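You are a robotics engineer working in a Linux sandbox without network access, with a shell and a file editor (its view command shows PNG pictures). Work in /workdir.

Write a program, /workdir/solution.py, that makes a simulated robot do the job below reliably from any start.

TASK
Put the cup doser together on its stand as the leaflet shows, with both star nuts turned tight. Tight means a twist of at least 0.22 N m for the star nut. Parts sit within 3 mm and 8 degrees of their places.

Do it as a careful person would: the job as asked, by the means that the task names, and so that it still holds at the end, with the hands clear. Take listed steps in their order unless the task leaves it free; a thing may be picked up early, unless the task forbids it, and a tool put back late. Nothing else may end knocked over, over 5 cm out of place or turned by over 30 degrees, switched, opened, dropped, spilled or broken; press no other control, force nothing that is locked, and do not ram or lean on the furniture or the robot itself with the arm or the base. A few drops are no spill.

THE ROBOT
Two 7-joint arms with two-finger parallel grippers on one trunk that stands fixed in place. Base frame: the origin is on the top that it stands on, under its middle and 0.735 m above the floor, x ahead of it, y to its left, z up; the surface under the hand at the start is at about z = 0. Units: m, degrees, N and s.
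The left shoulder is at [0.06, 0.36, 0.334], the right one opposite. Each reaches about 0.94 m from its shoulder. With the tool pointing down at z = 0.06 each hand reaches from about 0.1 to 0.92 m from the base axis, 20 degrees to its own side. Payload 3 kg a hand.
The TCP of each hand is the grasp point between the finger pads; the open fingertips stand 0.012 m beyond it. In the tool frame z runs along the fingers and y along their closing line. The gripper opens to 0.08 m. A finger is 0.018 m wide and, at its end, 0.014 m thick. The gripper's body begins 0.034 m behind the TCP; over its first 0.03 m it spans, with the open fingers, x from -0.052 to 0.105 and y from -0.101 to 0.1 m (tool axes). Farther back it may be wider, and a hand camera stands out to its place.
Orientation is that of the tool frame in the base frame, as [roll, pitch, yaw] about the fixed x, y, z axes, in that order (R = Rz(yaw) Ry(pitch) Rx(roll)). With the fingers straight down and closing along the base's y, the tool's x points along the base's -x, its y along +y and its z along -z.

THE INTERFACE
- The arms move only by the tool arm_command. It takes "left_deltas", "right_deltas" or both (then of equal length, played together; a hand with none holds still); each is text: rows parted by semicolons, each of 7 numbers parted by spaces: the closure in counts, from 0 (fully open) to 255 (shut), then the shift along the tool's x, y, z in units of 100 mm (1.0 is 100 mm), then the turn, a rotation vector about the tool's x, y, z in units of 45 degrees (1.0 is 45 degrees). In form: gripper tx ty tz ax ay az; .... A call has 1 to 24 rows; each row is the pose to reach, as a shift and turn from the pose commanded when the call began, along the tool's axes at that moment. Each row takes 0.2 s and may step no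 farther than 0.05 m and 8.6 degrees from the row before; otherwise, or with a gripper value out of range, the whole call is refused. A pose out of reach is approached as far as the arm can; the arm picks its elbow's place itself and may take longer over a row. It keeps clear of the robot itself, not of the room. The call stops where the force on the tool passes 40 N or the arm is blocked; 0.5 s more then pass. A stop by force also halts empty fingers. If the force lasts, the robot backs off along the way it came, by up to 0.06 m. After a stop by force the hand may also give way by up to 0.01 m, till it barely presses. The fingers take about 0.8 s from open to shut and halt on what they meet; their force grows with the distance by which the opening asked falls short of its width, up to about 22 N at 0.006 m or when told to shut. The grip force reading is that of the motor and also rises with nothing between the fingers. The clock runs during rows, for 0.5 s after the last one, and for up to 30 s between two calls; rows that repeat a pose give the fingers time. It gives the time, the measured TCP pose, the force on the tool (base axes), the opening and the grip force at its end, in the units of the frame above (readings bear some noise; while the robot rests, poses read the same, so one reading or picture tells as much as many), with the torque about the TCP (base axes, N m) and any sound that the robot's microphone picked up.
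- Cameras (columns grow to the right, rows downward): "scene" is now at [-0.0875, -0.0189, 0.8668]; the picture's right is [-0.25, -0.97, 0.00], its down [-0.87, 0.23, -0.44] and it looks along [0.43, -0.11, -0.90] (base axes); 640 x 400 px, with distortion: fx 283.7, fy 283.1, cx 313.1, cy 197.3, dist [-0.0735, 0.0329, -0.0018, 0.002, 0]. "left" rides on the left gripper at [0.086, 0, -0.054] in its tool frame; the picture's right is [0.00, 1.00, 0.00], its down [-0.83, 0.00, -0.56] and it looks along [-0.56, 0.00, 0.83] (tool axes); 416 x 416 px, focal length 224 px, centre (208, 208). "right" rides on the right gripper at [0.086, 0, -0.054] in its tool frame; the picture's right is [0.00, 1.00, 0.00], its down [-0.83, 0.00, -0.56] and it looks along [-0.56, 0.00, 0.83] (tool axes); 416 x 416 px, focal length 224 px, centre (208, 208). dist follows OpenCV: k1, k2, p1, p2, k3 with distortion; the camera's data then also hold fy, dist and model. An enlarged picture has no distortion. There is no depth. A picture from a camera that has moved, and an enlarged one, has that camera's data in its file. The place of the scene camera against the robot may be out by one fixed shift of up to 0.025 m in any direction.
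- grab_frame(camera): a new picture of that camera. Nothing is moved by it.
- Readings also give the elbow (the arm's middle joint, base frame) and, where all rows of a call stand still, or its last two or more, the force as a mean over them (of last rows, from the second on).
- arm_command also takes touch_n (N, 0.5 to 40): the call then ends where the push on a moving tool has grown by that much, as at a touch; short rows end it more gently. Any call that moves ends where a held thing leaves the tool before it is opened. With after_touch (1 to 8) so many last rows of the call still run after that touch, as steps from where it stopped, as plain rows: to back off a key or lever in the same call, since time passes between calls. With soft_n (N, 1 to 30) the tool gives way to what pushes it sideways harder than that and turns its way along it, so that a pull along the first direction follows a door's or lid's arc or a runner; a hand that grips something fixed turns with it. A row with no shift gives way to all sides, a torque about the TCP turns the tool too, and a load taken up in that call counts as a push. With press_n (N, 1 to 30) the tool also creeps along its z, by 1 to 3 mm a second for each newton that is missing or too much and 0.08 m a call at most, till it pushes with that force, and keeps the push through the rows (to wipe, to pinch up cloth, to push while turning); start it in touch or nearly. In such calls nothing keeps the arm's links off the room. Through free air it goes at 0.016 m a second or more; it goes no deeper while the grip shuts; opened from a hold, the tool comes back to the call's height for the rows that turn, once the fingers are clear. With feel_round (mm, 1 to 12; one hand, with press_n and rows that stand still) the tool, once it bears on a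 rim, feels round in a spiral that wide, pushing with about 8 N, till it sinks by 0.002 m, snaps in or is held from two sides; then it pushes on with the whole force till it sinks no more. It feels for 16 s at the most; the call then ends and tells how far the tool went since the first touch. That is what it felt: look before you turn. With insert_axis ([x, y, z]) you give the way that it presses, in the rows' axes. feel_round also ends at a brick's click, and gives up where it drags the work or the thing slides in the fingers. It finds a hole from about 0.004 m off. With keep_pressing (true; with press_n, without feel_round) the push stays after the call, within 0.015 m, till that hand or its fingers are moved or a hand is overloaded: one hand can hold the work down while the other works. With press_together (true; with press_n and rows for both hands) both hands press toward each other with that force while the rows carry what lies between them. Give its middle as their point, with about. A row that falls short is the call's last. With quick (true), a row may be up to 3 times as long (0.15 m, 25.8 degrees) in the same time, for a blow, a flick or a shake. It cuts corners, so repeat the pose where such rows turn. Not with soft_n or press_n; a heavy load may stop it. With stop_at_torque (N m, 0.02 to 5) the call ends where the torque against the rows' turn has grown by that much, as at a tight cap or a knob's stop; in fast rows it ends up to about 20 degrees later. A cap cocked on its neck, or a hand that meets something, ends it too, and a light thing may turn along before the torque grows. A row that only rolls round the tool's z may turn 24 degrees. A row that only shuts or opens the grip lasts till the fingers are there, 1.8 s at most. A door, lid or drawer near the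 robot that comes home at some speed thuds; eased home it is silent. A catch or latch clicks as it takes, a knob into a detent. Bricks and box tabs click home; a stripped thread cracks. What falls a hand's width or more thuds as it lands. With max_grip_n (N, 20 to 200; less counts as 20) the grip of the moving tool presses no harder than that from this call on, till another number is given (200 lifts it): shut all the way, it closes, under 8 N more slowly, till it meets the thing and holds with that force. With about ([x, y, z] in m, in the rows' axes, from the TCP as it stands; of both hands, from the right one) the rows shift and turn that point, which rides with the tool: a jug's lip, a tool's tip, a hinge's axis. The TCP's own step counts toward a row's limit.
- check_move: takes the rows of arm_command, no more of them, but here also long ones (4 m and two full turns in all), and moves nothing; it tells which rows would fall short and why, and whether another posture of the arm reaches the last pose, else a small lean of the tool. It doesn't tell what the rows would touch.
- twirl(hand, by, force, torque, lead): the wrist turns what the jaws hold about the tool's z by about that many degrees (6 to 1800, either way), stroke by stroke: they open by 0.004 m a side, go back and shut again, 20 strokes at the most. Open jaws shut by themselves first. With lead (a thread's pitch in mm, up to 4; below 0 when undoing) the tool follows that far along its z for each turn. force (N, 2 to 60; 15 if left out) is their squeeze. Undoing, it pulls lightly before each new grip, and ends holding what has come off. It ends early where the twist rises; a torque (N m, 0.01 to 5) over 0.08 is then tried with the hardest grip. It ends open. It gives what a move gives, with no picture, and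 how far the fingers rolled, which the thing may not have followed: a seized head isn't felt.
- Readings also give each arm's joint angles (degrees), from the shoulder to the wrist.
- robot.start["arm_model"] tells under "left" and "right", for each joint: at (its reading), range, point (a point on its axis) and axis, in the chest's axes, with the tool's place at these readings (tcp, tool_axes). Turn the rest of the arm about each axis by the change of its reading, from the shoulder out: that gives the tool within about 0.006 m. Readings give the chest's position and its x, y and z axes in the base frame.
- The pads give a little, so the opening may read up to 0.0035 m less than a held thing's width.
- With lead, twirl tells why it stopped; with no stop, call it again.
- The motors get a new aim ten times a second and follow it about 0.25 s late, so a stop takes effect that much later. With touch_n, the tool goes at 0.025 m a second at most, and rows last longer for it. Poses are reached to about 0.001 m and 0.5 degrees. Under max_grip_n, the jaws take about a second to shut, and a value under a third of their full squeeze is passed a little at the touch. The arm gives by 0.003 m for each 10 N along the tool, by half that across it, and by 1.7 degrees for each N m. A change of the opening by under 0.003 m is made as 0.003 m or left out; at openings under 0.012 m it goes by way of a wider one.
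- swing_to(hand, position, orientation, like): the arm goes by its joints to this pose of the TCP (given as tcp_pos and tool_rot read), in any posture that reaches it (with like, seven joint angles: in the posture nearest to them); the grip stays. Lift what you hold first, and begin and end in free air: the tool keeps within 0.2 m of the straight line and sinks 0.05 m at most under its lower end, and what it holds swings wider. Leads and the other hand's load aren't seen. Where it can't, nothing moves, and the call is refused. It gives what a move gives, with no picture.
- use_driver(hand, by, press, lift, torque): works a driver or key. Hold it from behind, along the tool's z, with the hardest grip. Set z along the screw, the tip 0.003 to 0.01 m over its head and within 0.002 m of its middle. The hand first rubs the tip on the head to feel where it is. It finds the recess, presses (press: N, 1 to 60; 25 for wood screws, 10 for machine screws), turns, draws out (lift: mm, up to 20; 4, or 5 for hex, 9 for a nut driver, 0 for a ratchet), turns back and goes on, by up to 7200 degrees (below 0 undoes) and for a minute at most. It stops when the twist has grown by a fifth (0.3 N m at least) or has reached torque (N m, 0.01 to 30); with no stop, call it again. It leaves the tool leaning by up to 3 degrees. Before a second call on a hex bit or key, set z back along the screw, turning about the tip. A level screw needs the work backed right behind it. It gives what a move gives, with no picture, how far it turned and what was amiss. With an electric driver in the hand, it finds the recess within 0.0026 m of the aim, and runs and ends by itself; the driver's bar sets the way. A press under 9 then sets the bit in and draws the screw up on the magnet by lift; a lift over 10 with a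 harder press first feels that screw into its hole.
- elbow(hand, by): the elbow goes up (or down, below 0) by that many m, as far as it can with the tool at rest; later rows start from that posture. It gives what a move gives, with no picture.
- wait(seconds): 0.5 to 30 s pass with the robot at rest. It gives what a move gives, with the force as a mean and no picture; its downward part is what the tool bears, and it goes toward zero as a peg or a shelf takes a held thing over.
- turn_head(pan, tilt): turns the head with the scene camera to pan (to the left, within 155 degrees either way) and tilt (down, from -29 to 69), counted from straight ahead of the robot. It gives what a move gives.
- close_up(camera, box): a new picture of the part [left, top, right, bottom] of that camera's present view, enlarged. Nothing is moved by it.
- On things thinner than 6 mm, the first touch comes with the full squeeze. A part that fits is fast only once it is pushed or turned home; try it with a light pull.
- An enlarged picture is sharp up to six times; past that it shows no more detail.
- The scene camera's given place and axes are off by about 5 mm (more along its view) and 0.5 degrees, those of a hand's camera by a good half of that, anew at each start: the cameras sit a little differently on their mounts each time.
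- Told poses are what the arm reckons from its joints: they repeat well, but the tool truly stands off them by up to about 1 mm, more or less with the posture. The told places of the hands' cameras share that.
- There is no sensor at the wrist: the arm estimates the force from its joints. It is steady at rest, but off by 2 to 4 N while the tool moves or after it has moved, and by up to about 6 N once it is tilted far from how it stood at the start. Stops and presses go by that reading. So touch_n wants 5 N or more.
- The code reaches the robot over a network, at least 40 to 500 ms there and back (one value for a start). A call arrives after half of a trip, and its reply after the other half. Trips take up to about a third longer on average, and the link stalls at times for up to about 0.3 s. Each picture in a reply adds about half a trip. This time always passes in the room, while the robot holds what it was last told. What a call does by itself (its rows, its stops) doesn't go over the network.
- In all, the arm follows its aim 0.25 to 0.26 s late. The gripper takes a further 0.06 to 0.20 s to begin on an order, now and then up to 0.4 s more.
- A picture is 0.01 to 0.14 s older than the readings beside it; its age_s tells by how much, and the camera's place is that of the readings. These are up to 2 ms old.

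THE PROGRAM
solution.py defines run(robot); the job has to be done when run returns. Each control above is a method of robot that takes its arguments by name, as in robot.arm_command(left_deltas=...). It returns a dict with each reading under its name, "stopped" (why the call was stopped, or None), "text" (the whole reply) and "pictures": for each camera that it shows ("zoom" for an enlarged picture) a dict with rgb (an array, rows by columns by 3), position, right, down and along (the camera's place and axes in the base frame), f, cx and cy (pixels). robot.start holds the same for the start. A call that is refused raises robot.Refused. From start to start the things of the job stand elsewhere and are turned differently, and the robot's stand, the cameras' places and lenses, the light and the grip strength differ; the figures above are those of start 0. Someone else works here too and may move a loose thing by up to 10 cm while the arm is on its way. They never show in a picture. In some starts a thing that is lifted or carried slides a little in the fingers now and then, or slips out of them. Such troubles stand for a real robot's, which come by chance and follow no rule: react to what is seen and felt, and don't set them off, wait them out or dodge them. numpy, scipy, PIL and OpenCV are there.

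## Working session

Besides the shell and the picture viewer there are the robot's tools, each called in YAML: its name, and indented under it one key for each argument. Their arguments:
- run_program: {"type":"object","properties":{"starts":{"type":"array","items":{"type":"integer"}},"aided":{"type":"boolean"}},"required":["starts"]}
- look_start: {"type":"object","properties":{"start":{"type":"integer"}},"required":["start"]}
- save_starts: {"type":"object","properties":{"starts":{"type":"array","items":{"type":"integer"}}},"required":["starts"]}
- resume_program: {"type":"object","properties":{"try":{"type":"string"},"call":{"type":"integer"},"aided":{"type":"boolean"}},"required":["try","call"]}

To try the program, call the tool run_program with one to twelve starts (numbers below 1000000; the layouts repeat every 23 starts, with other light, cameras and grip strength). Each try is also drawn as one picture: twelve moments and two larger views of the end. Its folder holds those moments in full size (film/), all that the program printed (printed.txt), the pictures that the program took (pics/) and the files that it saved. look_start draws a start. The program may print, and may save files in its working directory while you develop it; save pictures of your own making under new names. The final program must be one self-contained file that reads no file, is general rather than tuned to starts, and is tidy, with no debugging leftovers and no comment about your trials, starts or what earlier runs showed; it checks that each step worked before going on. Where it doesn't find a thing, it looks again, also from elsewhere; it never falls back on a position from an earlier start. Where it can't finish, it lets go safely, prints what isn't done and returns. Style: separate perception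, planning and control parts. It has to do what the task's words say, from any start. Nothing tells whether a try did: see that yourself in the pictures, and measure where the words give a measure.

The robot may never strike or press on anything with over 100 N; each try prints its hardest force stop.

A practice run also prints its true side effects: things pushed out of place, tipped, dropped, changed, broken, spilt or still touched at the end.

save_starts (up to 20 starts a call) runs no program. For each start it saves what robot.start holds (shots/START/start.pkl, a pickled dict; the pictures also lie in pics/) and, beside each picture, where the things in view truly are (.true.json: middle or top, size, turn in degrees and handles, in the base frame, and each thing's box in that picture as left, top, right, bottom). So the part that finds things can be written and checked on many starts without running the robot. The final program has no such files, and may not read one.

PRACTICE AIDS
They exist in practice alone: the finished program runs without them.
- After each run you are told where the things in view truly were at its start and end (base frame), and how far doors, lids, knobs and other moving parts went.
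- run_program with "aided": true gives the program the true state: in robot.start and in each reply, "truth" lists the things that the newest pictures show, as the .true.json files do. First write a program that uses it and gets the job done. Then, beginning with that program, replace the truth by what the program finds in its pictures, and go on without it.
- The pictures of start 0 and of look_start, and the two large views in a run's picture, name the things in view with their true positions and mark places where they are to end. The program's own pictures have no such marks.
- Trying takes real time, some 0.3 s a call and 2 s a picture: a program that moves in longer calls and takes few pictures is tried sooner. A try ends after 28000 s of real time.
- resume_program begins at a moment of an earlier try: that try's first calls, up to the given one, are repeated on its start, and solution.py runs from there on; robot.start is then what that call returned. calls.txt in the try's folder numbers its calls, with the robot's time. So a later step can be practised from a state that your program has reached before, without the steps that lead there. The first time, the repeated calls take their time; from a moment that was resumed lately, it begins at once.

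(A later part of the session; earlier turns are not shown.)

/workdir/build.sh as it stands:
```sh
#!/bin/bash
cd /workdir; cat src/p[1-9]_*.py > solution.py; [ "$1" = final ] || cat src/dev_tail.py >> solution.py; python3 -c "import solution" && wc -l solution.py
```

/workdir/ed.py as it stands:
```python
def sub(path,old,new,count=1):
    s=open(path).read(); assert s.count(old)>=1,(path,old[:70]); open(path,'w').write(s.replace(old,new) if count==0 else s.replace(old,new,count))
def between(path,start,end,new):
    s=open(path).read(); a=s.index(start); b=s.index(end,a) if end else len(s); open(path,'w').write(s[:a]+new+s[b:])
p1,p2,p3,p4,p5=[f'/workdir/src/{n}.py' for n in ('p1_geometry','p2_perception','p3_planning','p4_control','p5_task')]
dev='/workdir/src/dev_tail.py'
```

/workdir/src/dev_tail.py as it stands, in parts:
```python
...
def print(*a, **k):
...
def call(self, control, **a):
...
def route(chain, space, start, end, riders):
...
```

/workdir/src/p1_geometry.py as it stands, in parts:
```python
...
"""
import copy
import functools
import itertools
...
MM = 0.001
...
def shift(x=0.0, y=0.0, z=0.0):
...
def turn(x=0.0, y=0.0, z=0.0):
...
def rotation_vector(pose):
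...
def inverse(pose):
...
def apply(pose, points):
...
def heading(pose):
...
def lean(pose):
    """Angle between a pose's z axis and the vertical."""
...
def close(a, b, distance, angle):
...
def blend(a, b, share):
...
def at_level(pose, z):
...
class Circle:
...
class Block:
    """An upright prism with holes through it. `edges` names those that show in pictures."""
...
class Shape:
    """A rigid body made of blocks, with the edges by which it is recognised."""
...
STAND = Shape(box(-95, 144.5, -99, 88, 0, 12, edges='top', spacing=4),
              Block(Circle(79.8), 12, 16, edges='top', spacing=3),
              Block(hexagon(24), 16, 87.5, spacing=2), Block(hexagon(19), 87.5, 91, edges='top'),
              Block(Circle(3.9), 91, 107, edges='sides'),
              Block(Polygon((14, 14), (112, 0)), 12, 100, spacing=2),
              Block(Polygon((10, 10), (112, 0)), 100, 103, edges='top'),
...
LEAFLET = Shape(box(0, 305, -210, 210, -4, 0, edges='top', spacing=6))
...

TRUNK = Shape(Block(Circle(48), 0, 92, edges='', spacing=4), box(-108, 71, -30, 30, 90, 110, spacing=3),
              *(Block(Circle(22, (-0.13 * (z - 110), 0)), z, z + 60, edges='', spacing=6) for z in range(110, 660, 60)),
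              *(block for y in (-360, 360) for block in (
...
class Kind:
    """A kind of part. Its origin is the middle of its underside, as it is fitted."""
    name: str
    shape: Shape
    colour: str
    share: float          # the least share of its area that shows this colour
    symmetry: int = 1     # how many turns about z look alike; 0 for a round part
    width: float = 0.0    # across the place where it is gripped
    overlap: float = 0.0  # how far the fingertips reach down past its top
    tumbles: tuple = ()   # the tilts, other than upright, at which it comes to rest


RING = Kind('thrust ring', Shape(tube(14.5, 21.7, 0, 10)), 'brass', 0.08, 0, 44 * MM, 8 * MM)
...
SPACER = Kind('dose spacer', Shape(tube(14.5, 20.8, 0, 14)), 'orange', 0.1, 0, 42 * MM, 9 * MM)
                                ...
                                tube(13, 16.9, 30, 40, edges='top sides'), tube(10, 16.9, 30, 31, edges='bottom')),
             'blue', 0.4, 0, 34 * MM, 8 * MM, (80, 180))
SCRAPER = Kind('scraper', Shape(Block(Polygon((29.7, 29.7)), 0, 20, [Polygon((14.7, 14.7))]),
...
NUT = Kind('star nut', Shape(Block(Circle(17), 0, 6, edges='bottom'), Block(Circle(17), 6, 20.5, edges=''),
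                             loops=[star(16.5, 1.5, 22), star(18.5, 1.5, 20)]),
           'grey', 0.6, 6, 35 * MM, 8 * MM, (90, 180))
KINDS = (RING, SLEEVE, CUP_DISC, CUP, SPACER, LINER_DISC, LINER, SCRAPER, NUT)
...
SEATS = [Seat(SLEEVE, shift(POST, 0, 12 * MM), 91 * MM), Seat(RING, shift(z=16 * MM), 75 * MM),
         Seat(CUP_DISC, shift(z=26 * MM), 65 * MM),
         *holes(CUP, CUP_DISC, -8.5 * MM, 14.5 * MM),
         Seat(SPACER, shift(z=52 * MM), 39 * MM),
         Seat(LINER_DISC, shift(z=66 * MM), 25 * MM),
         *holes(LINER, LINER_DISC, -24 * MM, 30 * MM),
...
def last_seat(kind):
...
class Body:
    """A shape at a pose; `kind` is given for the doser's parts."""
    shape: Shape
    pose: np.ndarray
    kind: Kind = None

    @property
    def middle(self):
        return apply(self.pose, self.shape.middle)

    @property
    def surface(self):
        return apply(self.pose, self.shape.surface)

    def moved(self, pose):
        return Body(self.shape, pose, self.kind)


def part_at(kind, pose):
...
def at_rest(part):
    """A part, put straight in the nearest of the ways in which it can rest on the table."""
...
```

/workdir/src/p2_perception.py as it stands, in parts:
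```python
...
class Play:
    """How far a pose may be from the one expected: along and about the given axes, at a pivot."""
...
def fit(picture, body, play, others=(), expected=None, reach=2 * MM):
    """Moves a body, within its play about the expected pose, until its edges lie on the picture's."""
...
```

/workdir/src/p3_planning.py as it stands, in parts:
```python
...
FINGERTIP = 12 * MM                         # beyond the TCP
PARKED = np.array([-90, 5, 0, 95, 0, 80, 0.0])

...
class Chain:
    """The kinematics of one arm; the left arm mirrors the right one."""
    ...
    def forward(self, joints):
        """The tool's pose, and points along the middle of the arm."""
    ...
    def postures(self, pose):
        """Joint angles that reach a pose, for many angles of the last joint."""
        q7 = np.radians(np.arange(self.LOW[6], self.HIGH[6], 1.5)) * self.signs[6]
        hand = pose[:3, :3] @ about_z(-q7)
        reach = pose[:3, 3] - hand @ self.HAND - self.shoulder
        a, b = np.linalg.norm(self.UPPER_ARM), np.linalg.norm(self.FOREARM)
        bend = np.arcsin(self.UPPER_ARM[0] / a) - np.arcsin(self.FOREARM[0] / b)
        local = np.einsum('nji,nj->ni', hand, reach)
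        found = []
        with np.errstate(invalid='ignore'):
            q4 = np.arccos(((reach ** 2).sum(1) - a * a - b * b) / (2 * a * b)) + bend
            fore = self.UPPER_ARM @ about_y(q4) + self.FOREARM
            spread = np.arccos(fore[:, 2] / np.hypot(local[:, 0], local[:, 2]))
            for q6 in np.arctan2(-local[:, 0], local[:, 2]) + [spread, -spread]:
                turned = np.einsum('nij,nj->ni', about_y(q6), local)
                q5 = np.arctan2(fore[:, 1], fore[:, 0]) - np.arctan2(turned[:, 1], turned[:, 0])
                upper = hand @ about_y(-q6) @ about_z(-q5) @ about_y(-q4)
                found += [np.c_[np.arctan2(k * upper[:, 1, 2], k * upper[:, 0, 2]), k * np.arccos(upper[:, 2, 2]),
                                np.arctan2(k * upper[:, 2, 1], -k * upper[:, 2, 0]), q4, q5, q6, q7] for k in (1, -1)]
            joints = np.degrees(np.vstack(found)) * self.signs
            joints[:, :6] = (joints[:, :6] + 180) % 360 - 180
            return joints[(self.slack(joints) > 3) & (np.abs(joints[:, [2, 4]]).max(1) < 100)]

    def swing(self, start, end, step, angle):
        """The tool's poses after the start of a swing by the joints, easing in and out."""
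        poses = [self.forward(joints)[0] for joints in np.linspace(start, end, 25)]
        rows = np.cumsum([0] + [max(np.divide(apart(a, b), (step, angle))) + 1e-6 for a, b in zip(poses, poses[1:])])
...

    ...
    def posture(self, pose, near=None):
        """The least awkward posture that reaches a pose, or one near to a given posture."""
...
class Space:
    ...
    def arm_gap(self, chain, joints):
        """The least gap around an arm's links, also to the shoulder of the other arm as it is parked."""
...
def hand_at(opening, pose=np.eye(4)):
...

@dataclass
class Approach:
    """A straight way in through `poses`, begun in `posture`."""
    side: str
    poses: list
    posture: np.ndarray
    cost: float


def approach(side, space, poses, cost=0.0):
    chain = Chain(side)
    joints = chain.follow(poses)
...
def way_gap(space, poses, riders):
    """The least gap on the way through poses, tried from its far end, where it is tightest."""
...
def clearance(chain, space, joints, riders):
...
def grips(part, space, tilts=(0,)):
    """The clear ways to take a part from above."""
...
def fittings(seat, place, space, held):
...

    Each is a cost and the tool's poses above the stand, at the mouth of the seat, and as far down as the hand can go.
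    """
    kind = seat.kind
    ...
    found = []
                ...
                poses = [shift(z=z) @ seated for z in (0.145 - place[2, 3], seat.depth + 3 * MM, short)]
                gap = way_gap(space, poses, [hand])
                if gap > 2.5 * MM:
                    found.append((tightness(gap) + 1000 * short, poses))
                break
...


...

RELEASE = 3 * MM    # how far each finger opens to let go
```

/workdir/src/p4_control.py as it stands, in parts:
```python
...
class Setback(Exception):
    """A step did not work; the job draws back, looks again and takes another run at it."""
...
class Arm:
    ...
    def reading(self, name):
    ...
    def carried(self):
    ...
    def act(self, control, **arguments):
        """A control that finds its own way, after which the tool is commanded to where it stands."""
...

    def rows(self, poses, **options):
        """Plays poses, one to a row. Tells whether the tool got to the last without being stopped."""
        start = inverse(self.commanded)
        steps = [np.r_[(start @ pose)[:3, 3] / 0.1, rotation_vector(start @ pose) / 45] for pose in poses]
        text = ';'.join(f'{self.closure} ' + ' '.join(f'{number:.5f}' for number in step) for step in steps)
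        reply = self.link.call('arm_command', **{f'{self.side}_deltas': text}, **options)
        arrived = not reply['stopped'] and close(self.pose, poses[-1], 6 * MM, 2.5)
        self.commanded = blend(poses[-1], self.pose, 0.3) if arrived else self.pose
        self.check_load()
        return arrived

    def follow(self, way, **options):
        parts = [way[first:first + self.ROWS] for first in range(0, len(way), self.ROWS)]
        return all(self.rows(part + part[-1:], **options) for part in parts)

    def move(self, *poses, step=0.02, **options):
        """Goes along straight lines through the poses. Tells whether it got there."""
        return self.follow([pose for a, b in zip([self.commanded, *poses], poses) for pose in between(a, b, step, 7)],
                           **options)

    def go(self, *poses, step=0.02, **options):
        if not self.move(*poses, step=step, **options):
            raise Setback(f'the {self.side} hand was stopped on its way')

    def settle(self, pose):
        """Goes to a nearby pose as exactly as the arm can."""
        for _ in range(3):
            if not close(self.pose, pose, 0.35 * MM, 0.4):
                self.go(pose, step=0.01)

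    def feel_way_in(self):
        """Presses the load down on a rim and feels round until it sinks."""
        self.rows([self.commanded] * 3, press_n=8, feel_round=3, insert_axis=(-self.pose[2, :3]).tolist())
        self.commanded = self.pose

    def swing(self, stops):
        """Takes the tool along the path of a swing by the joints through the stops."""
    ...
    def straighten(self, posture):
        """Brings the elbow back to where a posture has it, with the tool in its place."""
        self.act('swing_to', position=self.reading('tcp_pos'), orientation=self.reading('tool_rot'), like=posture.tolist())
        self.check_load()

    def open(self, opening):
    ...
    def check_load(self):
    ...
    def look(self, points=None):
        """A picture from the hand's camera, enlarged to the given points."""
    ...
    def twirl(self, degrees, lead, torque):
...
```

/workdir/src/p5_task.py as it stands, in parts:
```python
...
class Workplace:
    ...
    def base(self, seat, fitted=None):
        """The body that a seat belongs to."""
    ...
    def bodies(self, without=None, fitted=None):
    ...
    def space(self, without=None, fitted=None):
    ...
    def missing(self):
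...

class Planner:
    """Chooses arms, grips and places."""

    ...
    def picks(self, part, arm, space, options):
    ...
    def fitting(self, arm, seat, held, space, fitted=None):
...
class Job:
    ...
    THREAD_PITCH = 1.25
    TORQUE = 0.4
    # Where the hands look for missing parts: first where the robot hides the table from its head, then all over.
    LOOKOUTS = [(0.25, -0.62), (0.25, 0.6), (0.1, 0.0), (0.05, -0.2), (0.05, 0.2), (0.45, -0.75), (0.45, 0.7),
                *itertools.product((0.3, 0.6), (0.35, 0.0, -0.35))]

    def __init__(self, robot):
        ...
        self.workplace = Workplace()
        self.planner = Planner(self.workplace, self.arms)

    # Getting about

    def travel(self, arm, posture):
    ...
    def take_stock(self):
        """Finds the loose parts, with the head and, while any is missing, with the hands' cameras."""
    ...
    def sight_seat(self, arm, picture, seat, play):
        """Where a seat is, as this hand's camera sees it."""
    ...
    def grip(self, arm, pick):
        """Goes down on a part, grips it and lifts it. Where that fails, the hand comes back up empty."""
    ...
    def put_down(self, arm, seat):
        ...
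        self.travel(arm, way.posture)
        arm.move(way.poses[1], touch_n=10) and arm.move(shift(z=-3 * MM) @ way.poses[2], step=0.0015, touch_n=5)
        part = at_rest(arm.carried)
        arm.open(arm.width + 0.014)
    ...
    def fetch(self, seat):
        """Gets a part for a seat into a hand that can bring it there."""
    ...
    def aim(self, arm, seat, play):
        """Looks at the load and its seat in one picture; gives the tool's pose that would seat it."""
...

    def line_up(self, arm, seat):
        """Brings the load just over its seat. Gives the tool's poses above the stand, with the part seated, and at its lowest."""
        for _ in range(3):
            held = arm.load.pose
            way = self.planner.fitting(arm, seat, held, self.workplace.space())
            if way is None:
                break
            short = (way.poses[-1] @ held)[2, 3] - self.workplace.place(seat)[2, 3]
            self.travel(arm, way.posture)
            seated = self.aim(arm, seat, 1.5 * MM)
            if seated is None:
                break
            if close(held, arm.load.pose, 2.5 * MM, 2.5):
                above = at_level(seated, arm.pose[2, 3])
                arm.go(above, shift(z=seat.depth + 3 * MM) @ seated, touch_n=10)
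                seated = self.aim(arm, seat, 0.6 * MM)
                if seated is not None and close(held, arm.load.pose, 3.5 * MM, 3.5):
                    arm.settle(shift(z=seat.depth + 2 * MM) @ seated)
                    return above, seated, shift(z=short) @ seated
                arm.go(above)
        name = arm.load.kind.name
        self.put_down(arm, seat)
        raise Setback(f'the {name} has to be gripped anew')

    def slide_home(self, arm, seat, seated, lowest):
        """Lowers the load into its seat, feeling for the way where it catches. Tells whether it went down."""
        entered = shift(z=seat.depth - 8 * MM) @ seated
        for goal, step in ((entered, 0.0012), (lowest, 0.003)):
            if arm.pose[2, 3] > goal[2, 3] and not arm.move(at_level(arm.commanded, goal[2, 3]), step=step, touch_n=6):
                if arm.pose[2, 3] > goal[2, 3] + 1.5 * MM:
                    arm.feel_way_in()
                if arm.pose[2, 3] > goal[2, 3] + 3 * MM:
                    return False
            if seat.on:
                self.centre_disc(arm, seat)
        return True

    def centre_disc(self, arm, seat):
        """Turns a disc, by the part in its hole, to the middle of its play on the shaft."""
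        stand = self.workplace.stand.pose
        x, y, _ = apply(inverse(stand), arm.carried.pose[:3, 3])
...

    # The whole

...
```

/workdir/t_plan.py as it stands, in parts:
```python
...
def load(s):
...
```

View /workdir/v/a.png

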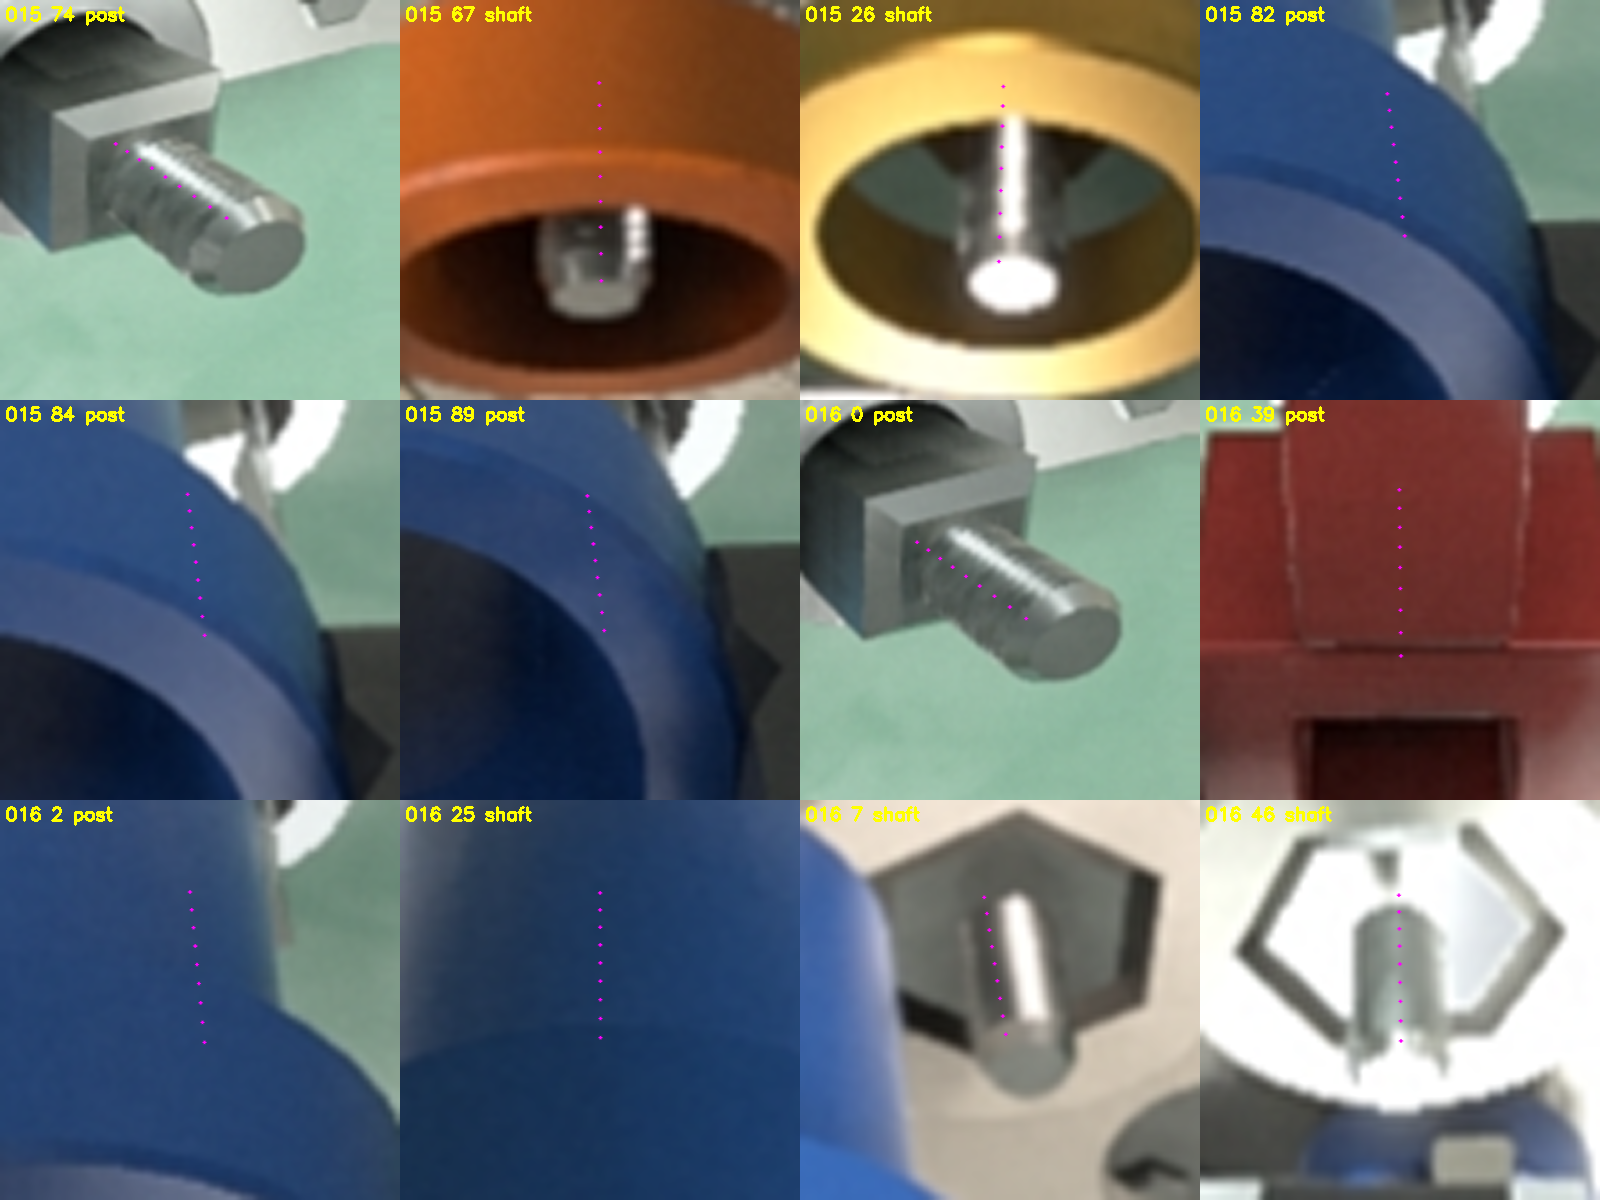

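```bash
cd /workdir
python3 - <<'E'
from ed import *
between(p4,"    def rows(self, poses","    def settle(",'''    def rows(self, poses, **options):
        """Plays poses, one to a row. Tells whether the tool got to the last without being stopped."""
        start = inverse(self.commanded)
        steps = [np.r_[(start @ pose)[:3, 3] / 0.1, rotation_vector(start @ pose) / 45] for pose in poses]
        text = ';'.join(f'{self.closure} ' + ' '.join(f'{number:.5f}' for number in step) for step in steps)
        self.link.call('arm_command', **{f'{self.side}_deltas': text}, **options)
        arrived = not self.stopped and close(self.pose, poses[-1], 6 * MM, 2.5)
        self.commanded = blend(poses[-1], self.pose, 0.3) if arrived else self.pose
        self.check_load()
        return arrived

    def follow(self, way, **options):
        """Plays any number of poses, catching up where the tool falls a little short. Tells whether it got through."""
        for first in range(0, len(way), self.ROWS):
            part = way[first:first + self.ROWS]
            goal = part[-1]
            if not self.rows(part + [goal], **options):
                if self.stopped or not close(self.pose, goal, 0.04, 10):
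                    return False
                if not self.rows(between(self.pose, goal, 0.01, 3) + [goal], **options):
                    return False
        return True

    def move(self, *poses, step=0.02, **options):
        """Goes along straight lines through the poses. Tells whether it got there."""
        return self.follow([pose for a, b in zip([self.commanded, *poses], poses) for pose in between(a, b, step, 7)],
                           **options)

    def go(self, *poses, step=0.02, **options):
        if not self.move(*poses, step=step, **options):
            raise Setback(f'the {self.side} hand was stopped on its way')

    def rise_to(self, level):
        self.go(at_level(self.commanded, level))

''')
between(p4,"    def feel_way_in(","    def swing(",'''    def push_down(self, level, step, force, sway_about=None):
        """Lowers the tool toward a level until it meets a force, and leaves it resting there.

        With `sway_about`, it also turns to and fro about that pose's z axis.
        """
        drop = self.commanded[2, 3] - level
        way = between(self.commanded, shift(z=-drop) @ self.commanded, max(step, drop / self.ROWS), 7)
        if sway_about is not None:
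            way = [sway_about @ turn(z=2 * np.sin(row * np.pi / 4)) @ inverse(sway_about) @ pose
                   for row, pose in enumerate(way)]
        self.rows(way + way[-1:], touch_n=force)
        if not self.stopped and self.height > level + 2 * MM:
            self.commanded = way[-1]
            self.rows([at_level(way[-1], self.height)] * 2)

    def feel_way_in(self):
        """Presses the load down on a rim and feels round until it sinks."""
        self.rows([self.commanded] * 3, press_n=8, feel_round=3, insert_axis=(-self.pose[2, :3]).tolist())
        self.commanded = self.pose

    def start_thread(self, degrees):
        """Turns the load clockwise on a stud without letting go. Tells whether a light pull then finds it caught."""
        start = self.commanded
        self.rows([start @ turn(z=angle) for angle in np.arange(0, degrees + 1, 15)], press_n=5)
        resting = self.commanded = at_level(start @ turn(z=degrees), self.height)
        self.rows([shift(z=rise * MM) @ resting for rise in (2, 4, 6, 8, 8)])
        caught = self.height < resting[2, 3] + 2.5 * MM
        self.commanded = shift(z=8 * MM) @ resting
        self.rows([shift(z=2 * MM) @ resting] * 2)
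        return caught

''')
sub(p4,'''        self.act('swing_to', position=self.reading('tcp_pos'), orientation=self.reading('tool_rot'), like=posture.tolist())
        self.check_load()''','''        with contextlib.suppress(Setback):
            self.act('swing_to', position=self.reading('tcp_pos'), orientation=self.reading('tool_rot'),
                     like=posture.tolist())
        self.check_load()''')
sub(p1,"import copy\n","import contextlib\nimport copy\n")
sub(p4,'''    @property
    def joints(self):''','''    @property
    def height(self):
        return self.reading('tcp_pos')[2]

    @property
    def stopped(self):
        return bool(self.link.readings.get('stopped'))

    @property
    def joints(self):''')
sub(p1,"    tumbles: tuple = ()   # the tilts, other than upright, at which it comes to rest\n","    tumbles: tuple = ()   # the tilts, other than upright, at which it comes to rest\n    push_fit: bool = False\n")
sub(p1,"'blue', 0.4, 0, 34 * MM, 8 * MM, (80, 180))","'blue', 0.4, 0, 34 * MM, 8 * MM, (80, 180), push_fit=True)")

between(p5,"    def line_up(","    # The whole",'''    def line_up(self, arm, seat):
        """Brings the load just over its seat."""
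        for _ in range(3):
            held = arm.load.pose
            way = self.planner.fitting(arm, seat, held, self.workplace.space())
            if way is None:
                break
            self.travel(arm, way.posture)
            seated = self.aim(arm, seat, 1.5 * MM)
            if seated is None:
                break
            if close(held, arm.load.pose, 2.5 * MM, 2.5):
                above = at_level(seated, arm.height)
                arm.go(above, shift(z=seat.depth + 3 * MM) @ seated, touch_n=10)
                seated = self.aim(arm, seat, 0.6 * MM)
                if seated is not None and close(held, arm.load.pose, 3.5 * MM, 3.5):
                    arm.settle(shift(z=seat.depth + 2 * MM) @ seated)
                    short = (way.poses[2] @ held)[2, 3] - self.workplace.place(seat)[2, 3]
                    return Placing(arm, seat, above, seated[2, 3], short)
                arm.go(above)
        name = arm.load.kind.name
        self.put_down(arm, seat)
        raise Setback(f'the {name} has to be gripped anew')

    def slide_home(self, placing):
        """Lowers the load into its seat, feeling for the way where it catches. Tells whether it went in."""
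        arm, seat = placing.arm, placing.seat
        mouth, lowest = placing.seated + seat.depth, placing.seated + placing.short
        entered = mouth - (2.5 if seat.on else 5.5) * MM
        arm.push_down(mouth - 8 * MM, 1.2 * MM, 7)
        if arm.height > entered:
            arm.feel_way_in()
            if arm.height > entered:
                return False
        if seat.on:
            self.centre_disc(arm, seat)
        goal, force = (lowest - self.SPRING, 22) if seat.kind.push_fit else (lowest, 14)
        arm.push_down(goal, 3 * MM, force)
        if arm.height > lowest + 5 * MM:
            axis = self.workplace.base(seat).pose if seat.on else self.workplace.place(seat)
            arm.push_down(max(goal, arm.height - 0.02), 1 * MM, force + 6, sway_about=axis)
            arm.push_down(goal, 3 * MM, force + 6)
        return arm.height < (mouth - 8 * MM if seat.kind.push_fit else lowest + 8 * MM)

    def centre_disc(self, arm, seat):
        """Turns a disc, by the part in its hole, to the middle of its play on the shaft."""
        stand = self.workplace.stand.pose
        x, y, _ = apply(inverse(stand), arm.carried.pose[:3, 3])
        error = (np.degrees(np.arctan2(y, x)) + 30) % 60 - 30
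        if abs(error) > 0.7:
            arm.move(stand @ turn(z=-error) @ inverse(stand) @ arm.commanded, step=0.001, touch_n=6)

    def press_home(self, placing, height):
        """Presses a part that stands up to `height` too high down by its rim, with the fingertips."""
        arm, seat = placing.arm, placing.seat
        place = self.workplace.place(seat)
        on_rim = place[2, 3] + seat.kind.shape.height + FINGERTIP
        arm.go(at_level(arm.commanded, on_rim + height + 6 * MM))
        arm.go(shift(*place[:2, 3] - arm.commanded[:2, 3]) @ arm.commanded)
        arm.open(seat.kind.width - (16 if seat.on else 9) * MM)
        arm.push_down(placing.seated + placing.short if placing.short > 1 * MM else on_rim - self.SPRING, 2 * MM, 28)
        arm.rise_to(on_rim + height + 6 * MM)
        arm.open(seat.kind.width + 2 * RELEASE)

    def screw_on(self, placing):
        """Sets a nut on its stud and starts it on the thread. Tells whether it has caught."""
        arm = placing.arm
        arm.push_down(placing.seated + placing.seat.depth - 8 * MM, 1 * MM, 6)
        return arm.start_thread(FIRST_TURN)

    def tighten(self, placing):
        arm = placing.arm
        for _ in range(10):
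            reply = arm.twirl(720, self.THREAD_PITCH, self.TORQUE)
            self.height_over_seat(arm, placing.seat)
            if reply['stopped']:
                break
        arm.open(NUT.width + 0.014)

    def height_over_seat(self, arm, seat):
        """Looks how far above its place a part stands; None if it is not to be seen there."""
        workplace, picture = self.workplace, arm.look()
        place = self.sight_seat(arm, picture, seat, 1 * MM)
        expected = part_at(seat.kind, place)
        others = workplace.bodies(expected) + [arm.fingers]
        starts = [shift(z=z) @ place @ turn(z=twist) for z in np.arange(0, seat.depth + 0.004, 0.004)
                  for twist in (range(0, 60, 15) if seat.kind is NUT else [0])]
        play = Play((0.4 * MM, 0.4 * MM, 0.01), (0.5, 0.5, 10))
        match = max((fit(picture, expected.moved(start), play, others) for start in starts), key=lambda match: match.support)
        if match.support < 0.35:
            return None
        twist = heading(inverse(place) @ match.body.pose) if seat.kind.symmetry else 0
        workplace.fitted[seat] = inverse(workplace.stand.pose) @ workplace.place(seat) @ turn(z=twist)
        return match.body.pose[2, 3] - place[2, 3]

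    def confirm(self, placing):
        """Looks whether a part has gone all the way down, and presses it home if it has not."""
        arm, seat, workplace = placing.arm, placing.seat, self.workplace
        for _ in range(3):
            arm.rise_to(placing.above[2, 3])
            height = self.height_over_seat(arm, seat)
            if height is None:
                pose = workplace.fitted.pop(seat)
                self.take_stock()
                if seat.kind not in workplace.missing():
                    raise Setback(f'the {seat.kind.name} has come off')
                workplace.fitted[seat] = pose
                return
            if height < self.TOLERANCE or seat.kind is NUT or height + seat.kind.overlap < placing.short:
                return
            self.press_home(placing, height)

    def place_part(self, seat):
        """Fetches a part, sets it in its seat and lets go of it."""
        arm = next((arm for arm in self.arms.values() if arm.load), None)
        if arm and arm.load.kind is not seat.kind:
            self.put_down(arm, last_seat(arm.load.kind))
        if not (arm and arm.load):
            arm = self.fetch(seat)
        placing = self.placing = self.line_up(arm, seat)
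        if not (self.screw_on if seat.kind is NUT else self.slide_home)(placing):
            arm.rise_to(placing.above[2, 3])
            raise Setback(f'the {seat.kind.name} did not go in')
        self.workplace.fitted[seat] = inverse(self.workplace.stand.pose) @ self.workplace.place(seat)
        if seat.kind is NUT:
            self.tighten(placing)
        else:
            height = arm.height - placing.seated
            arm.open(seat.kind.width + 2 * RELEASE)
            if seat.kind.push_fit:
                self.press_home(placing, height + 6 * MM)

    def fit_part(self, seat):
        if seat not in self.workplace.fitted:
            self.place_part(seat)
        self.confirm(self.placing)

''')
sub(p5,"    TORQUE = 0.4\n","    TORQUE = 0.4\n    TOLERANCE = 2.8 * MM\n    SPRING = 22 * MM    # how far the arm may give under a firm push\n")
sub(p5,"        self.planner = Planner(self.workplace, self.arms)\n","        self.planner = Planner(self.workplace, self.arms)\n        self.placing = None\n")
sub(p5,"class Planner:",'''@dataclass
class Placing:
    """A load that is lined up over its seat."""
    arm: Arm
    seat: Seat
    above: np.ndarray   # the tool's pose above the stand
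    seated: float       # the tool's height with the part home
    short: float        # by how much the hand has to stay above that


class Planner:''')
between(p5,"        arm.move(way.poses[1], touch_n=10) and","        part = at_rest(arm.carried)",'''        if arm.move(way.poses[1], touch_n=10):
            arm.move(shift(z=-3 * MM) @ way.poses[2], step=0.0015, touch_n=5)
''')
sub(p3,'''                gap = way_gap(space, poses, [hand])
                if gap > 2.5 * MM:
                    found''','''                if kind is NUT:
                    poses += [poses[1] @ turn(z=angle) for angle in range(30, FIRST_TURN + 1, 30)]
                gap = way_gap(space, poses, [hand])
                if gap > 2.5 * MM:
                    found''')
sub(p3,"\n\nRELEASE = 3 * MM    # how far each finger opens to let go\n","")
sub(p3,"PARKED = ","RELEASE = 3 * MM                            # how far each finger opens to let go\nFIRST_TURN = 240                            # of a nut, before the fingers let go of it\nPARKED = ")
sub(p3,"and as far down as the hand can go.\n","and as far down as the hand can go;\n    for a nut, those of its first turn follow.\n")
E
tail -5 src/p3_planning.py; cat t_plan.py | head -70; cat t_det.py | head -30
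```

```text
    return found


def headings_alike(kind):
    return np.arange(0, 360, 360 / kind.symmetry if kind.symmetry and kind is not NUT else 15)
exec(open('t_det.py').read().split("if __name__")[0]); exec(open('src/p3_planning.py').read())
KN={k.name:k for k in KINDS}
np.set_printoptions(precision=3,suppress=True,linewidth=170)
def load(s):
    D=pickle.load(open(f'v/det{s}.pkl','rb')); st=Body(STAND,D['stand'])
    fixed=[st,Body(TRUNK,np.eye(4))]+[Body(LEAFLET,p) for p in D['leaf']]
    parts=[part_at(KN[n],make_pose(p[:3,3]*(1,1,0),spin([0,0,heading(p)]))) for n,p,su,c,sh in D['parts'] if su>.72-.3*sh]
    return st,fixed,parts
if __name__=='__main__':
  for s in map(int,sys.argv[1:]):
    st,fixed,parts=load(s); print('start',s,st.pose[:2,3]); fitted=[]
    for seat in SEATS:
        base=st if seat.on is None else [b for b in fitted if b.kind is seat.on][0]
        place=base.pose@seat.pose; c=[p for p in parts if p.kind is seat.kind]
        if c:
            t=time.time(); p=c[0]; parts.remove(p); sp=Space(fixed+fitted+parts); G=grips(p,sp); t1=time.time()
            A={h:cheapest(approach(h,sp,g.poses,g.cost) for g in G) for h in('left','right')}; t2=time.time()
            held=inverse(G[0].poses[-1])@p.pose if G else None
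            F=fittings(seat,place,sp,held) if G else []; t3=time.time()
            B={h:cheapest(approach(h,sp,f[1],f[0]) for f in F) for h in('left','right')}
            f=lambda A:' '.join(f'{a.cost:5.1f}' if a else '   --' for a in A.values())
            print(f'  {p.kind.name:12}',p.pose[:2,3],f'grips {len(G):2}',f(A),f'| fits {len(F):2}',f(B),np.diff([t,t1,t2,t3,time.time()]).round(1),'' if any(A[h] and B[h] for h in A) else 'XXXX')
        fitted.append(part_at(seat.kind,place))
import sys,time,pickle,json,re
exec(open('src/p1_geometry.py').read()+open('src/p2_perception.py').read())
def draw(pic,bodies,others=(),sc=1.0,labels=None):
    im=cv2.resize(pic.rgb,None,fx=sc,fy=sc,interpolation=cv2.INTER_CUBIC) if sc!=1 else pic.rgb.copy()
    for i,b in enumerate(bodies):
        P,_,_=pic.edges(b,others)
        for u in pic.project(P): cv2.circle(im,tuple((((u+.5)*sc-.5)*8).astype(int)),4,(255,0,255),-1,cv2.LINE_AA,3)
        if labels: cv2.putText(im,labels[i],tuple((pic.project(b.middle)*sc+[-20,-22]).astype(int)),0,0.4,(255,255,0))
    return im
def grid(n,ims,cols,sc=1):
    h=max(i.shape[0] for i in ims);w=max(i.shape[1] for i in ims)
    ims=[np.pad(i,((0,h-i.shape[0]),(0,w-i.shape[1]),(0,0))) for i in ims]
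    while len(ims)%cols: ims.append(ims[0]*0)
    G=np.vstack([np.hstack(ims[i:i+cols]) for i in range(0,len(ims),cols)])
    cv2.imwrite(n,cv2.resize(G,None,fx=sc,fy=sc,interpolation=cv2.INTER_AREA)[...,::-1])
if __name__=='__main__':
    s=int(sys.argv[1])
    L=pickle.load(open(f'runs/007_start{s}/log.pkl','rb'))
    ims=[]
    for e in [L[i] for i in (2,3,4,7)]:
        pic=Picture.from_reply(e['pic']); allm=[]
        for k in KINDS:
            t=time.time(); M=search(pic,k,upright_poses(k),lambda p,r: p[0]<0.8+r)
            M.sort(key=lambda m:-m.support)
            print(k.name,round(time.time()-t,1),[(m.body.middle[:2].round(3).tolist(),round(float(m.support),2),round(float(pic.colour_share(m.body,k.colour)),2)) for m in M[:5]])
        print()
```

```bash
cd /workdir && ./build.sh && grep -v extra runs/015_start3/dev.txt | cut -c1-260 | sed -n '1,200p' | grep -E "====|ROUTE|relocate|Trying|grip |discover" | head -24; cat > t_off.py <<'E'
"""offline harness: job_from(state) builds a Job with a fake robot"""
import sys,time,pickle,glob
src=''.join(open(f).read() for f in sorted(glob.glob('/workdir/src/p[1-9]_*.py'))); exec(src)
np.set_printoptions(precision=3,suppress=True,linewidth=190)
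KN={k.name:k for k in KINDS}
def set_joints(job,side,q):
    p=Chain(side).forward(np.array(q,float))[0]; r=job.link.readings
    r[side+'_tcp_pos']=p[:3,3].tolist(); r[side+'_tool_rot']=Rotation.from_matrix(p[:3,:3]).as_euler('xyz',True).tolist(); r[side+'_joint angles']=list(q)
class Fake:
    start={f'{s}_{k}':v for s in('left','right') for k,v in dict(tcp_pos=[0,0,0],tool_rot=[0,0,0],width=0.08).items()}
def job_from(S):
    job=Job(Fake()); w=job.workplace
    for s in job.arms: set_joints(job,s,S.get('joints',{}).get(s,PARKED))
    w.stand=Body(STAND,S['stand']); w.leaflets=[Body(LEAFLET,p) for p in S['leaflets']]; w.loose=[part_at(KN[n],p) for n,p in S['loose']]
    w.fitted={SEATS[i]:p for i,p in S['fitted'].items()}; w.ground=S['ground']; w.stale=False
    return job
def states(run): return pickle.load(open(f'/workdir/runs/{run}/log.pkl','rb'))['states']
E
python3 - <<'E'
exec(open('t_off.py').read())
S=states('015_start3'); print({c:s['seat'] for c,s in S.items()})
job=job_from([s for s in S.values() if s['seat']==1][0]); w=job.workplace
part=[p for p in w.loose if p.kind is RING][0]; print(part.middle, [(p.kind.name,p.middle[:2]) for p in w.loose if np.linalg.norm(p.middle-part.middle)<0.2])
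space=w.space(part); G=grips(part,space,(0,-15,15,-30,28,-45)); print(len(G))
for arm in job.arms.values():
    P=job.planner.picks(part,arm,space,G); print(arm.side,len(P))
    for p in P[:12]:
        t=time.time(); r=route(arm.chain,w.space(),PARKED,p.way.posture,[hand_at(p.grip.opening)])
        print(round(p.cost,1),p.way.posture.round(),'tilt',round(180-lean(p.grip.poses[0])),'clear',round(clearance(arm.chain,w.space(),p.way.posture,[hand_at(p.grip.opening)]),4),r and len(r),round(time.time()-t,1))
E
```

```text
2014 solution.py
[27]   discover [4, 5, 6, 7, 8, 9, 10, 11] ['thrust ring [0.022, 0.22]', 'cup disc [0.351, 0.27]', 'liner disc [0.293, -0.254]', 'cup liner [0.47, -0.483]', 'cup liner [0.432, -0.371]', 'cup liner [0.374, -0.38]', 'cup liner [0.504, -0.345]', 'scraper [0.517, 
[29]   discover [12] ['dosing cup [0.469, -0.586] lean 99'] missing []
[29] fit_part ==== 0 post sleeve t=92.1 real=265 cpu=203
[32] grip right post sleeve [0.374, -0.123] cost 25.0 tilt 0 q [-13.5  -7.5  52.8 157.2  12.9  28.2 -47.2] t=105.4 real=275 cpu=205
[34]   locate p14 grip post sleeve sup 0.59 shown 1.00 col 0.18 d [-0.46 -0.    0.34] r [-0.16  0.17  2.18]
[48] fit_part ==== 1 thrust ring t=134.7 real=310 cpu=206
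[48] relocate thrust ring [0.022, 0.22] t=134.7 real=310 cpu=206
[61]   ROUTE False 10.8 [-19.4 -24.2  70.2 151.7  35.3  42.2  -8.7] [  -1.4011   89.0719   86.2885  165.9792  -73.1154  107.8414 -132.5   ] [np.float64(0.03), np.float64(0.003)]
[61] >> Trying again: there is no clear way for the left arm.
[61] fit_part ==== 1 thrust ring t=168.6 real=346 cpu=218
[61] relocate thrust ring [0.022, 0.22] t=168.6 real=346 cpu=219
[61]   ROUTE False 10.7 [-19.4 -24.2  70.2 151.7  35.3  42.2  -8.7] [  -1.4011   89.0719   86.2885  165.9792  -73.1154  107.8414 -132.5   ] [np.float64(0.03), np.float64(0.003)]
[61] >> Trying again: there is no clear way for the left arm.
[61] fit_part ==== 1 thrust ring t=168.6 real=358 cpu=230
[61] relocate thrust ring [0.022, 0.22] t=168.6 real=358 cpu=230
[61]   ROUTE False 10.7 [-19.4 -24.2  70.2 151.7  35.3  42.2  -8.7] [  -1.4011   89.0719   86.2885  165.9792  -73.1154  107.8414 -132.5   ] [np.float64(0.03), np.float64(0.003)]
[61] >> Trying again: there is no clear way for the left arm.
[61] fit_part ==== 1 thrust ring t=168.6 real=369 cpu=241
[61] relocate thrust ring [0.022, 0.22] t=168.6 real=369 cpu=242
[61]   ROUTE False 10.7 [-19.4 -24.2  70.2 151.7  35.3  42.2  -8.7] [  -1.4011   89.0719   86.2885  165.9792  -73.1154  107.8414 -132.5   ] [np.float64(0.03), np.float64(0.003)]
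[61] >> Trying again: there is no clear way for the left arm.
[61] fit_part ==== 1 thrust ring t=168.6 real=380 cpu=253
[61] relocate thrust ring [0.022, 0.22] t=168.6 real=381 cpu=253
[61]   ROUTE False 10.8 [-19.4 -24.2  70.2 151.7  35.3  42.2  -8.7] [  -1.4011   89.0719   86.2885  165.9792  -73.1154  107.8414 -132.5   ] [np.float64(0.03), np.float64(0.003)]
{29: 0, 48: 1, 61: 1}
[0.022 0.22  0.005] [('thrust ring', array([0.022, 0.22 ])), ('dosing cup', array([0.175, 0.145])), ('star nut', array([0.178, 0.263]))]
11
left 1
37.8 [  -1.   89.   86.  166.  -73.  108. -132.] tilt 28 clear 0.003 None 11.8
right 0
```

View /workdir/runs/015_start3/film/00_0s.png

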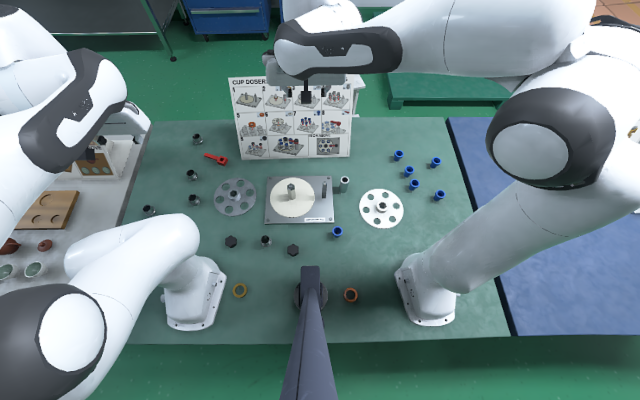

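```bash
cd /workdir && python3 - <<'E'
exec(open('t_off.py').read())
S=states('015_start3')
job=job_from([s for s in S.values() if s['seat']==1][0]); w=job.workplace
part=[p for p in w.loose if p.kind is RING][0]
space=w.space(part); G=grips(part,space,(0,-15,15,-30,28,-45))
for g in G:
    T=g.poses[-1]; out=[]
    for side in('left','right'):
        c=Chain(side); J=c.follow(g.poses)
        out.append((side,[len(c.postures(p)) for p in g.poses],None if J is None else (J[0].round(),round(min(space.arm_gap(c,q) for q in J),3))))
    print('cam dir',T[:3,0].round(2),'z',T[:3,2].round(2),round(g.cost,1),out)
import json,glob
P=[]
for s in range(12):
    D=pickle.load(open(f'v/det{s}.pkl','rb'))
    print(s,[(n,p[:2,3].round(2).tolist()) for n,p,*_ in D['parts'] if p[0,3]<0.13])
E
ls shots
```

```text
cam dir [-0.44 -0.76 -0.47] z [ 0.23  0.41 -0.88] 26.8 [('left', [14, 3, 3], (array([  -1.,   89.,   86.,  166.,  -73.,  108., -132.]), np.float64(0.02))), ('right', [74, 91, 94], (array([149.,  29., -47., 142.,  -3.,  -2.,  52.]), np.float64(-0.073)))]
cam dir [-0.26 -0.97 -0.  ] z [ 0.  0. -1.] 13.0 [('left', [0, 0, 0], None), ('right', [60, 61, 60], (array([ 93.,  24.,   1., 121.,  -0.,  35.,  19.]), np.float64(-0.018)))]
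cam dir [-0.25 -0.93 -0.26] z [ 0.07  0.25 -0.97] 1.6 [('left', [0, 0, 1], None), ('right', [68, 73, 75], (array([112.,  20., -16., 136.,  -1.,  11.,  24.]), np.float64(-0.058)))]
cam dir [-0. -1. -0.] z [ 0.  0. -1.] 7.5 [('left', [0, 0, 0], None), ('right', [60, 61, 60], (array([ 93.,  24.,   1., 121.,  -0.,  35.,   4.]), np.float64(-0.018)))]
cam dir [-0.   -0.97 -0.26] z [ 0.    0.26 -0.97] 1.5 [('left', [0, 0, 2], None), ('right', [70, 75, 78], (array([ 97.,  19.,  -3., 136.,  -1.,   9.,   6.]), np.float64(-0.036)))]
cam dir [ 0.26 -0.97 -0.  ] z [-0.  0. -1.] 13.5 [('left', [0, 0, 0], None), ('right', [60, 61, 60], (array([ 93.,  24.,   1., 121.,  -0.,  35., -11.]), np.float64(-0.018)))]
cam dir [ 0.25 -0.93 -0.26] z [-0.07  0.25 -0.97] 1.5 [('left', [0, 0, 3], None), ('right', [71, 75, 77], (array([ 82.,  20.,  10., 136.,   0.,  10., -14.]), np.float64(-0.019)))]
cam dir [ 0.23 -0.85 -0.47] z [-0.12  0.45 -0.88] 10.9 [('left', [21, 0, 0], None), ('right', [114, 103, 102], (array([ 67.,  22.,  23., 146.,   1., -13., -18.]), np.float64(-0.04)))]
cam dir [ 0.48 -0.84 -0.26] z [-0.13  0.22 -0.97] 7.0 [('left', [0, 0, 0], None), ('right', [69, 74, 73], (array([ 69.,  21.,  22., 135.,   1.,  13., -32.]), np.float64(-0.002)))]
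cam dir [ 0.44 -0.76 -0.47] z [-0.23  0.41 -0.88] 12.9 [('left', [4, 0, 0], None), ('right', [94, 125, 147], (array([ 45.,  27.,  42., 144.,  -0.,  -7., -40.]), np.float64(-0.023)))]
cam dir [-0.61  0.61  0.5 ] z [-0.35  0.35 -0.87] 25.8 [('left', [1, 0, 0], None), ('right', [53, 61, 65], (array([ 35.,  31.,  52., 140.,  21.,   2., 103.]), np.float64(-0.008)))]
0 [('dosing cup', [0.11, 0.22])]
1 []
2 []
3 [('thrust ring', [0.03, 0.23]), ('dose spacer', [0.01, -0.12])]
4 [('dosing cup', [0.12, 0.02]), ('dosing cup', [0.1, 0.2])]
5 [('dose spacer', [0.13, -0.18])]
6 []
7 [('star nut', [0.08, 0.17])]
8 [('dosing cup', [0.12, 0.04])]
9 [('dosing cup', [0.08, 0.13])]
10 [('dose spacer', [0.08, -0.15])]
11 [('star nut', [0.13, -0.07])]
0
1
10
11
2
3
4
5
6
7
8
9
```

```bash
cd /workdir && python3 - <<'E'
from ed import *
sub(p3,'''                found += [np.c_[np.arctan2(k * upper[:, 1, 2], k * upper[:, 0, 2]), k * np.arccos(upper[:, 2, 2]),
                                np.arctan2(k * upper[:, 2, 1], -k * upper[:, 2, 0]), q4, q5, q6, q7] for k in (1, -1)]
''','''                forearm = self.shoulder + np.linspace(upper @ self.UPPER_ARM, reach, 7)
                clear = np.hypot(forearm[..., 0] - mast_x(forearm[..., 2]), forearm[..., 1]).min(0) > 0.115
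                found += [np.c_[np.arctan2(k * upper[:, 1, 2], k * upper[:, 0, 2]), k * np.arccos(upper[:, 2, 2]),
                                np.arctan2(k * upper[:, 2, 1], -k * upper[:, 2, 0]), q4, q5, q6, q7][clear]
                          for k in (1, -1)]
''')
sub(p3,'"""Joint angles that reach a pose, for many angles of the last joint."""','"""Joint angles that reach a pose clear of the mast, for many angles of the last joint."""')
sub(p1,"TRUNK = Shape(",'''
def mast_x(z):
    """Where the mast, which leans back, stands at a height."""
    return -0.13 * (z - 0.11)


TRUNK = Shape(''')
sub(p1,"*(Block(Circle(22, (-0.13 * (z - 110), 0)), z, z + 60, edges='', spacing=6) for z in range(110, 660, 60)),","*(Block(Circle(22, (mast_x(z * MM) / MM, 0)), z, z + 60, edges='', spacing=6) for z in range(110, 660, 60)),")
E
python3 - <<'E'
exec(open('t_off.py').read())
S=states('015_start3')
job=job_from([s for s in S.values() if s['seat']==1][0]); w=job.workplace
for kind in (RING,SPACER):
  part=[p for p in w.loose if p.kind is kind][0]
  space=w.space(part); G=grips(part,space,(0,-15,15,-30,28,-45)); print(len(G))
  for arm in job.arms.values():
    P=job.planner.picks(part,arm,space,G); print(arm.side,len(P))
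    for p in P[:5]:
        t=time.time(); r=route(arm.chain,w.space(),PARKED,p.way.posture,[hand_at(p.grip.opening)])
        print(round(p.cost,1),p.way.posture.round(),'tilt',round(180-lean(p.grip.poses[0])),'clear',round(clearance(arm.chain,w.space(),p.way.posture,[hand_at(p.grip.opening)]),4),r and len(r),round(time.time()-t,1))
E
```

```text
11
left 1
37.8 [  -1.   89.   86.  166.  -73.  108. -132.] tilt 28 clear 0.003 None 13.3
right 7
6.2 [ 59.  23.  30. 135. -30.  12.   8.] tilt 15 clear 0.03 3 1.4
6.7 [ 58.  23.  31. 133. -44.  15.  37.] tilt 15 clear 0.03 3 1.7
7.3 [ 53.  26.  38. 131. -56.  22.  63.] tilt 15 clear 0.03 2 1.7
11.2 [ 59.  23.  30. 135. -14.  13. -22.] tilt 15 clear 0.0295 2 2.8
12.2 [ 64.  28.  30. 120. -23.  38.  19.] tilt 0 clear 0.0094 2 1.1
20
left 17
7.3 [  19.   50.   76.  135.  -66.   54. -100.] tilt 0 clear 0.03 2 2.7
7.4 [  19.   50.   76.  135.  -66.   54. -114.] tilt 0 clear 0.03 2 2.8
7.5 [  19.   50.   76.  135.  -66.   54. -130.] tilt 0 clear 0.03 2 2.3
7.6 [  19.   50.   76.  135.  -66.   54. -144.] tilt 0 clear 0.03 2 6.5
7.7 [  59.   23.   34.  127.   -6.   47. -143.] tilt 15 clear 0.0177 2 1.6
right 0
```

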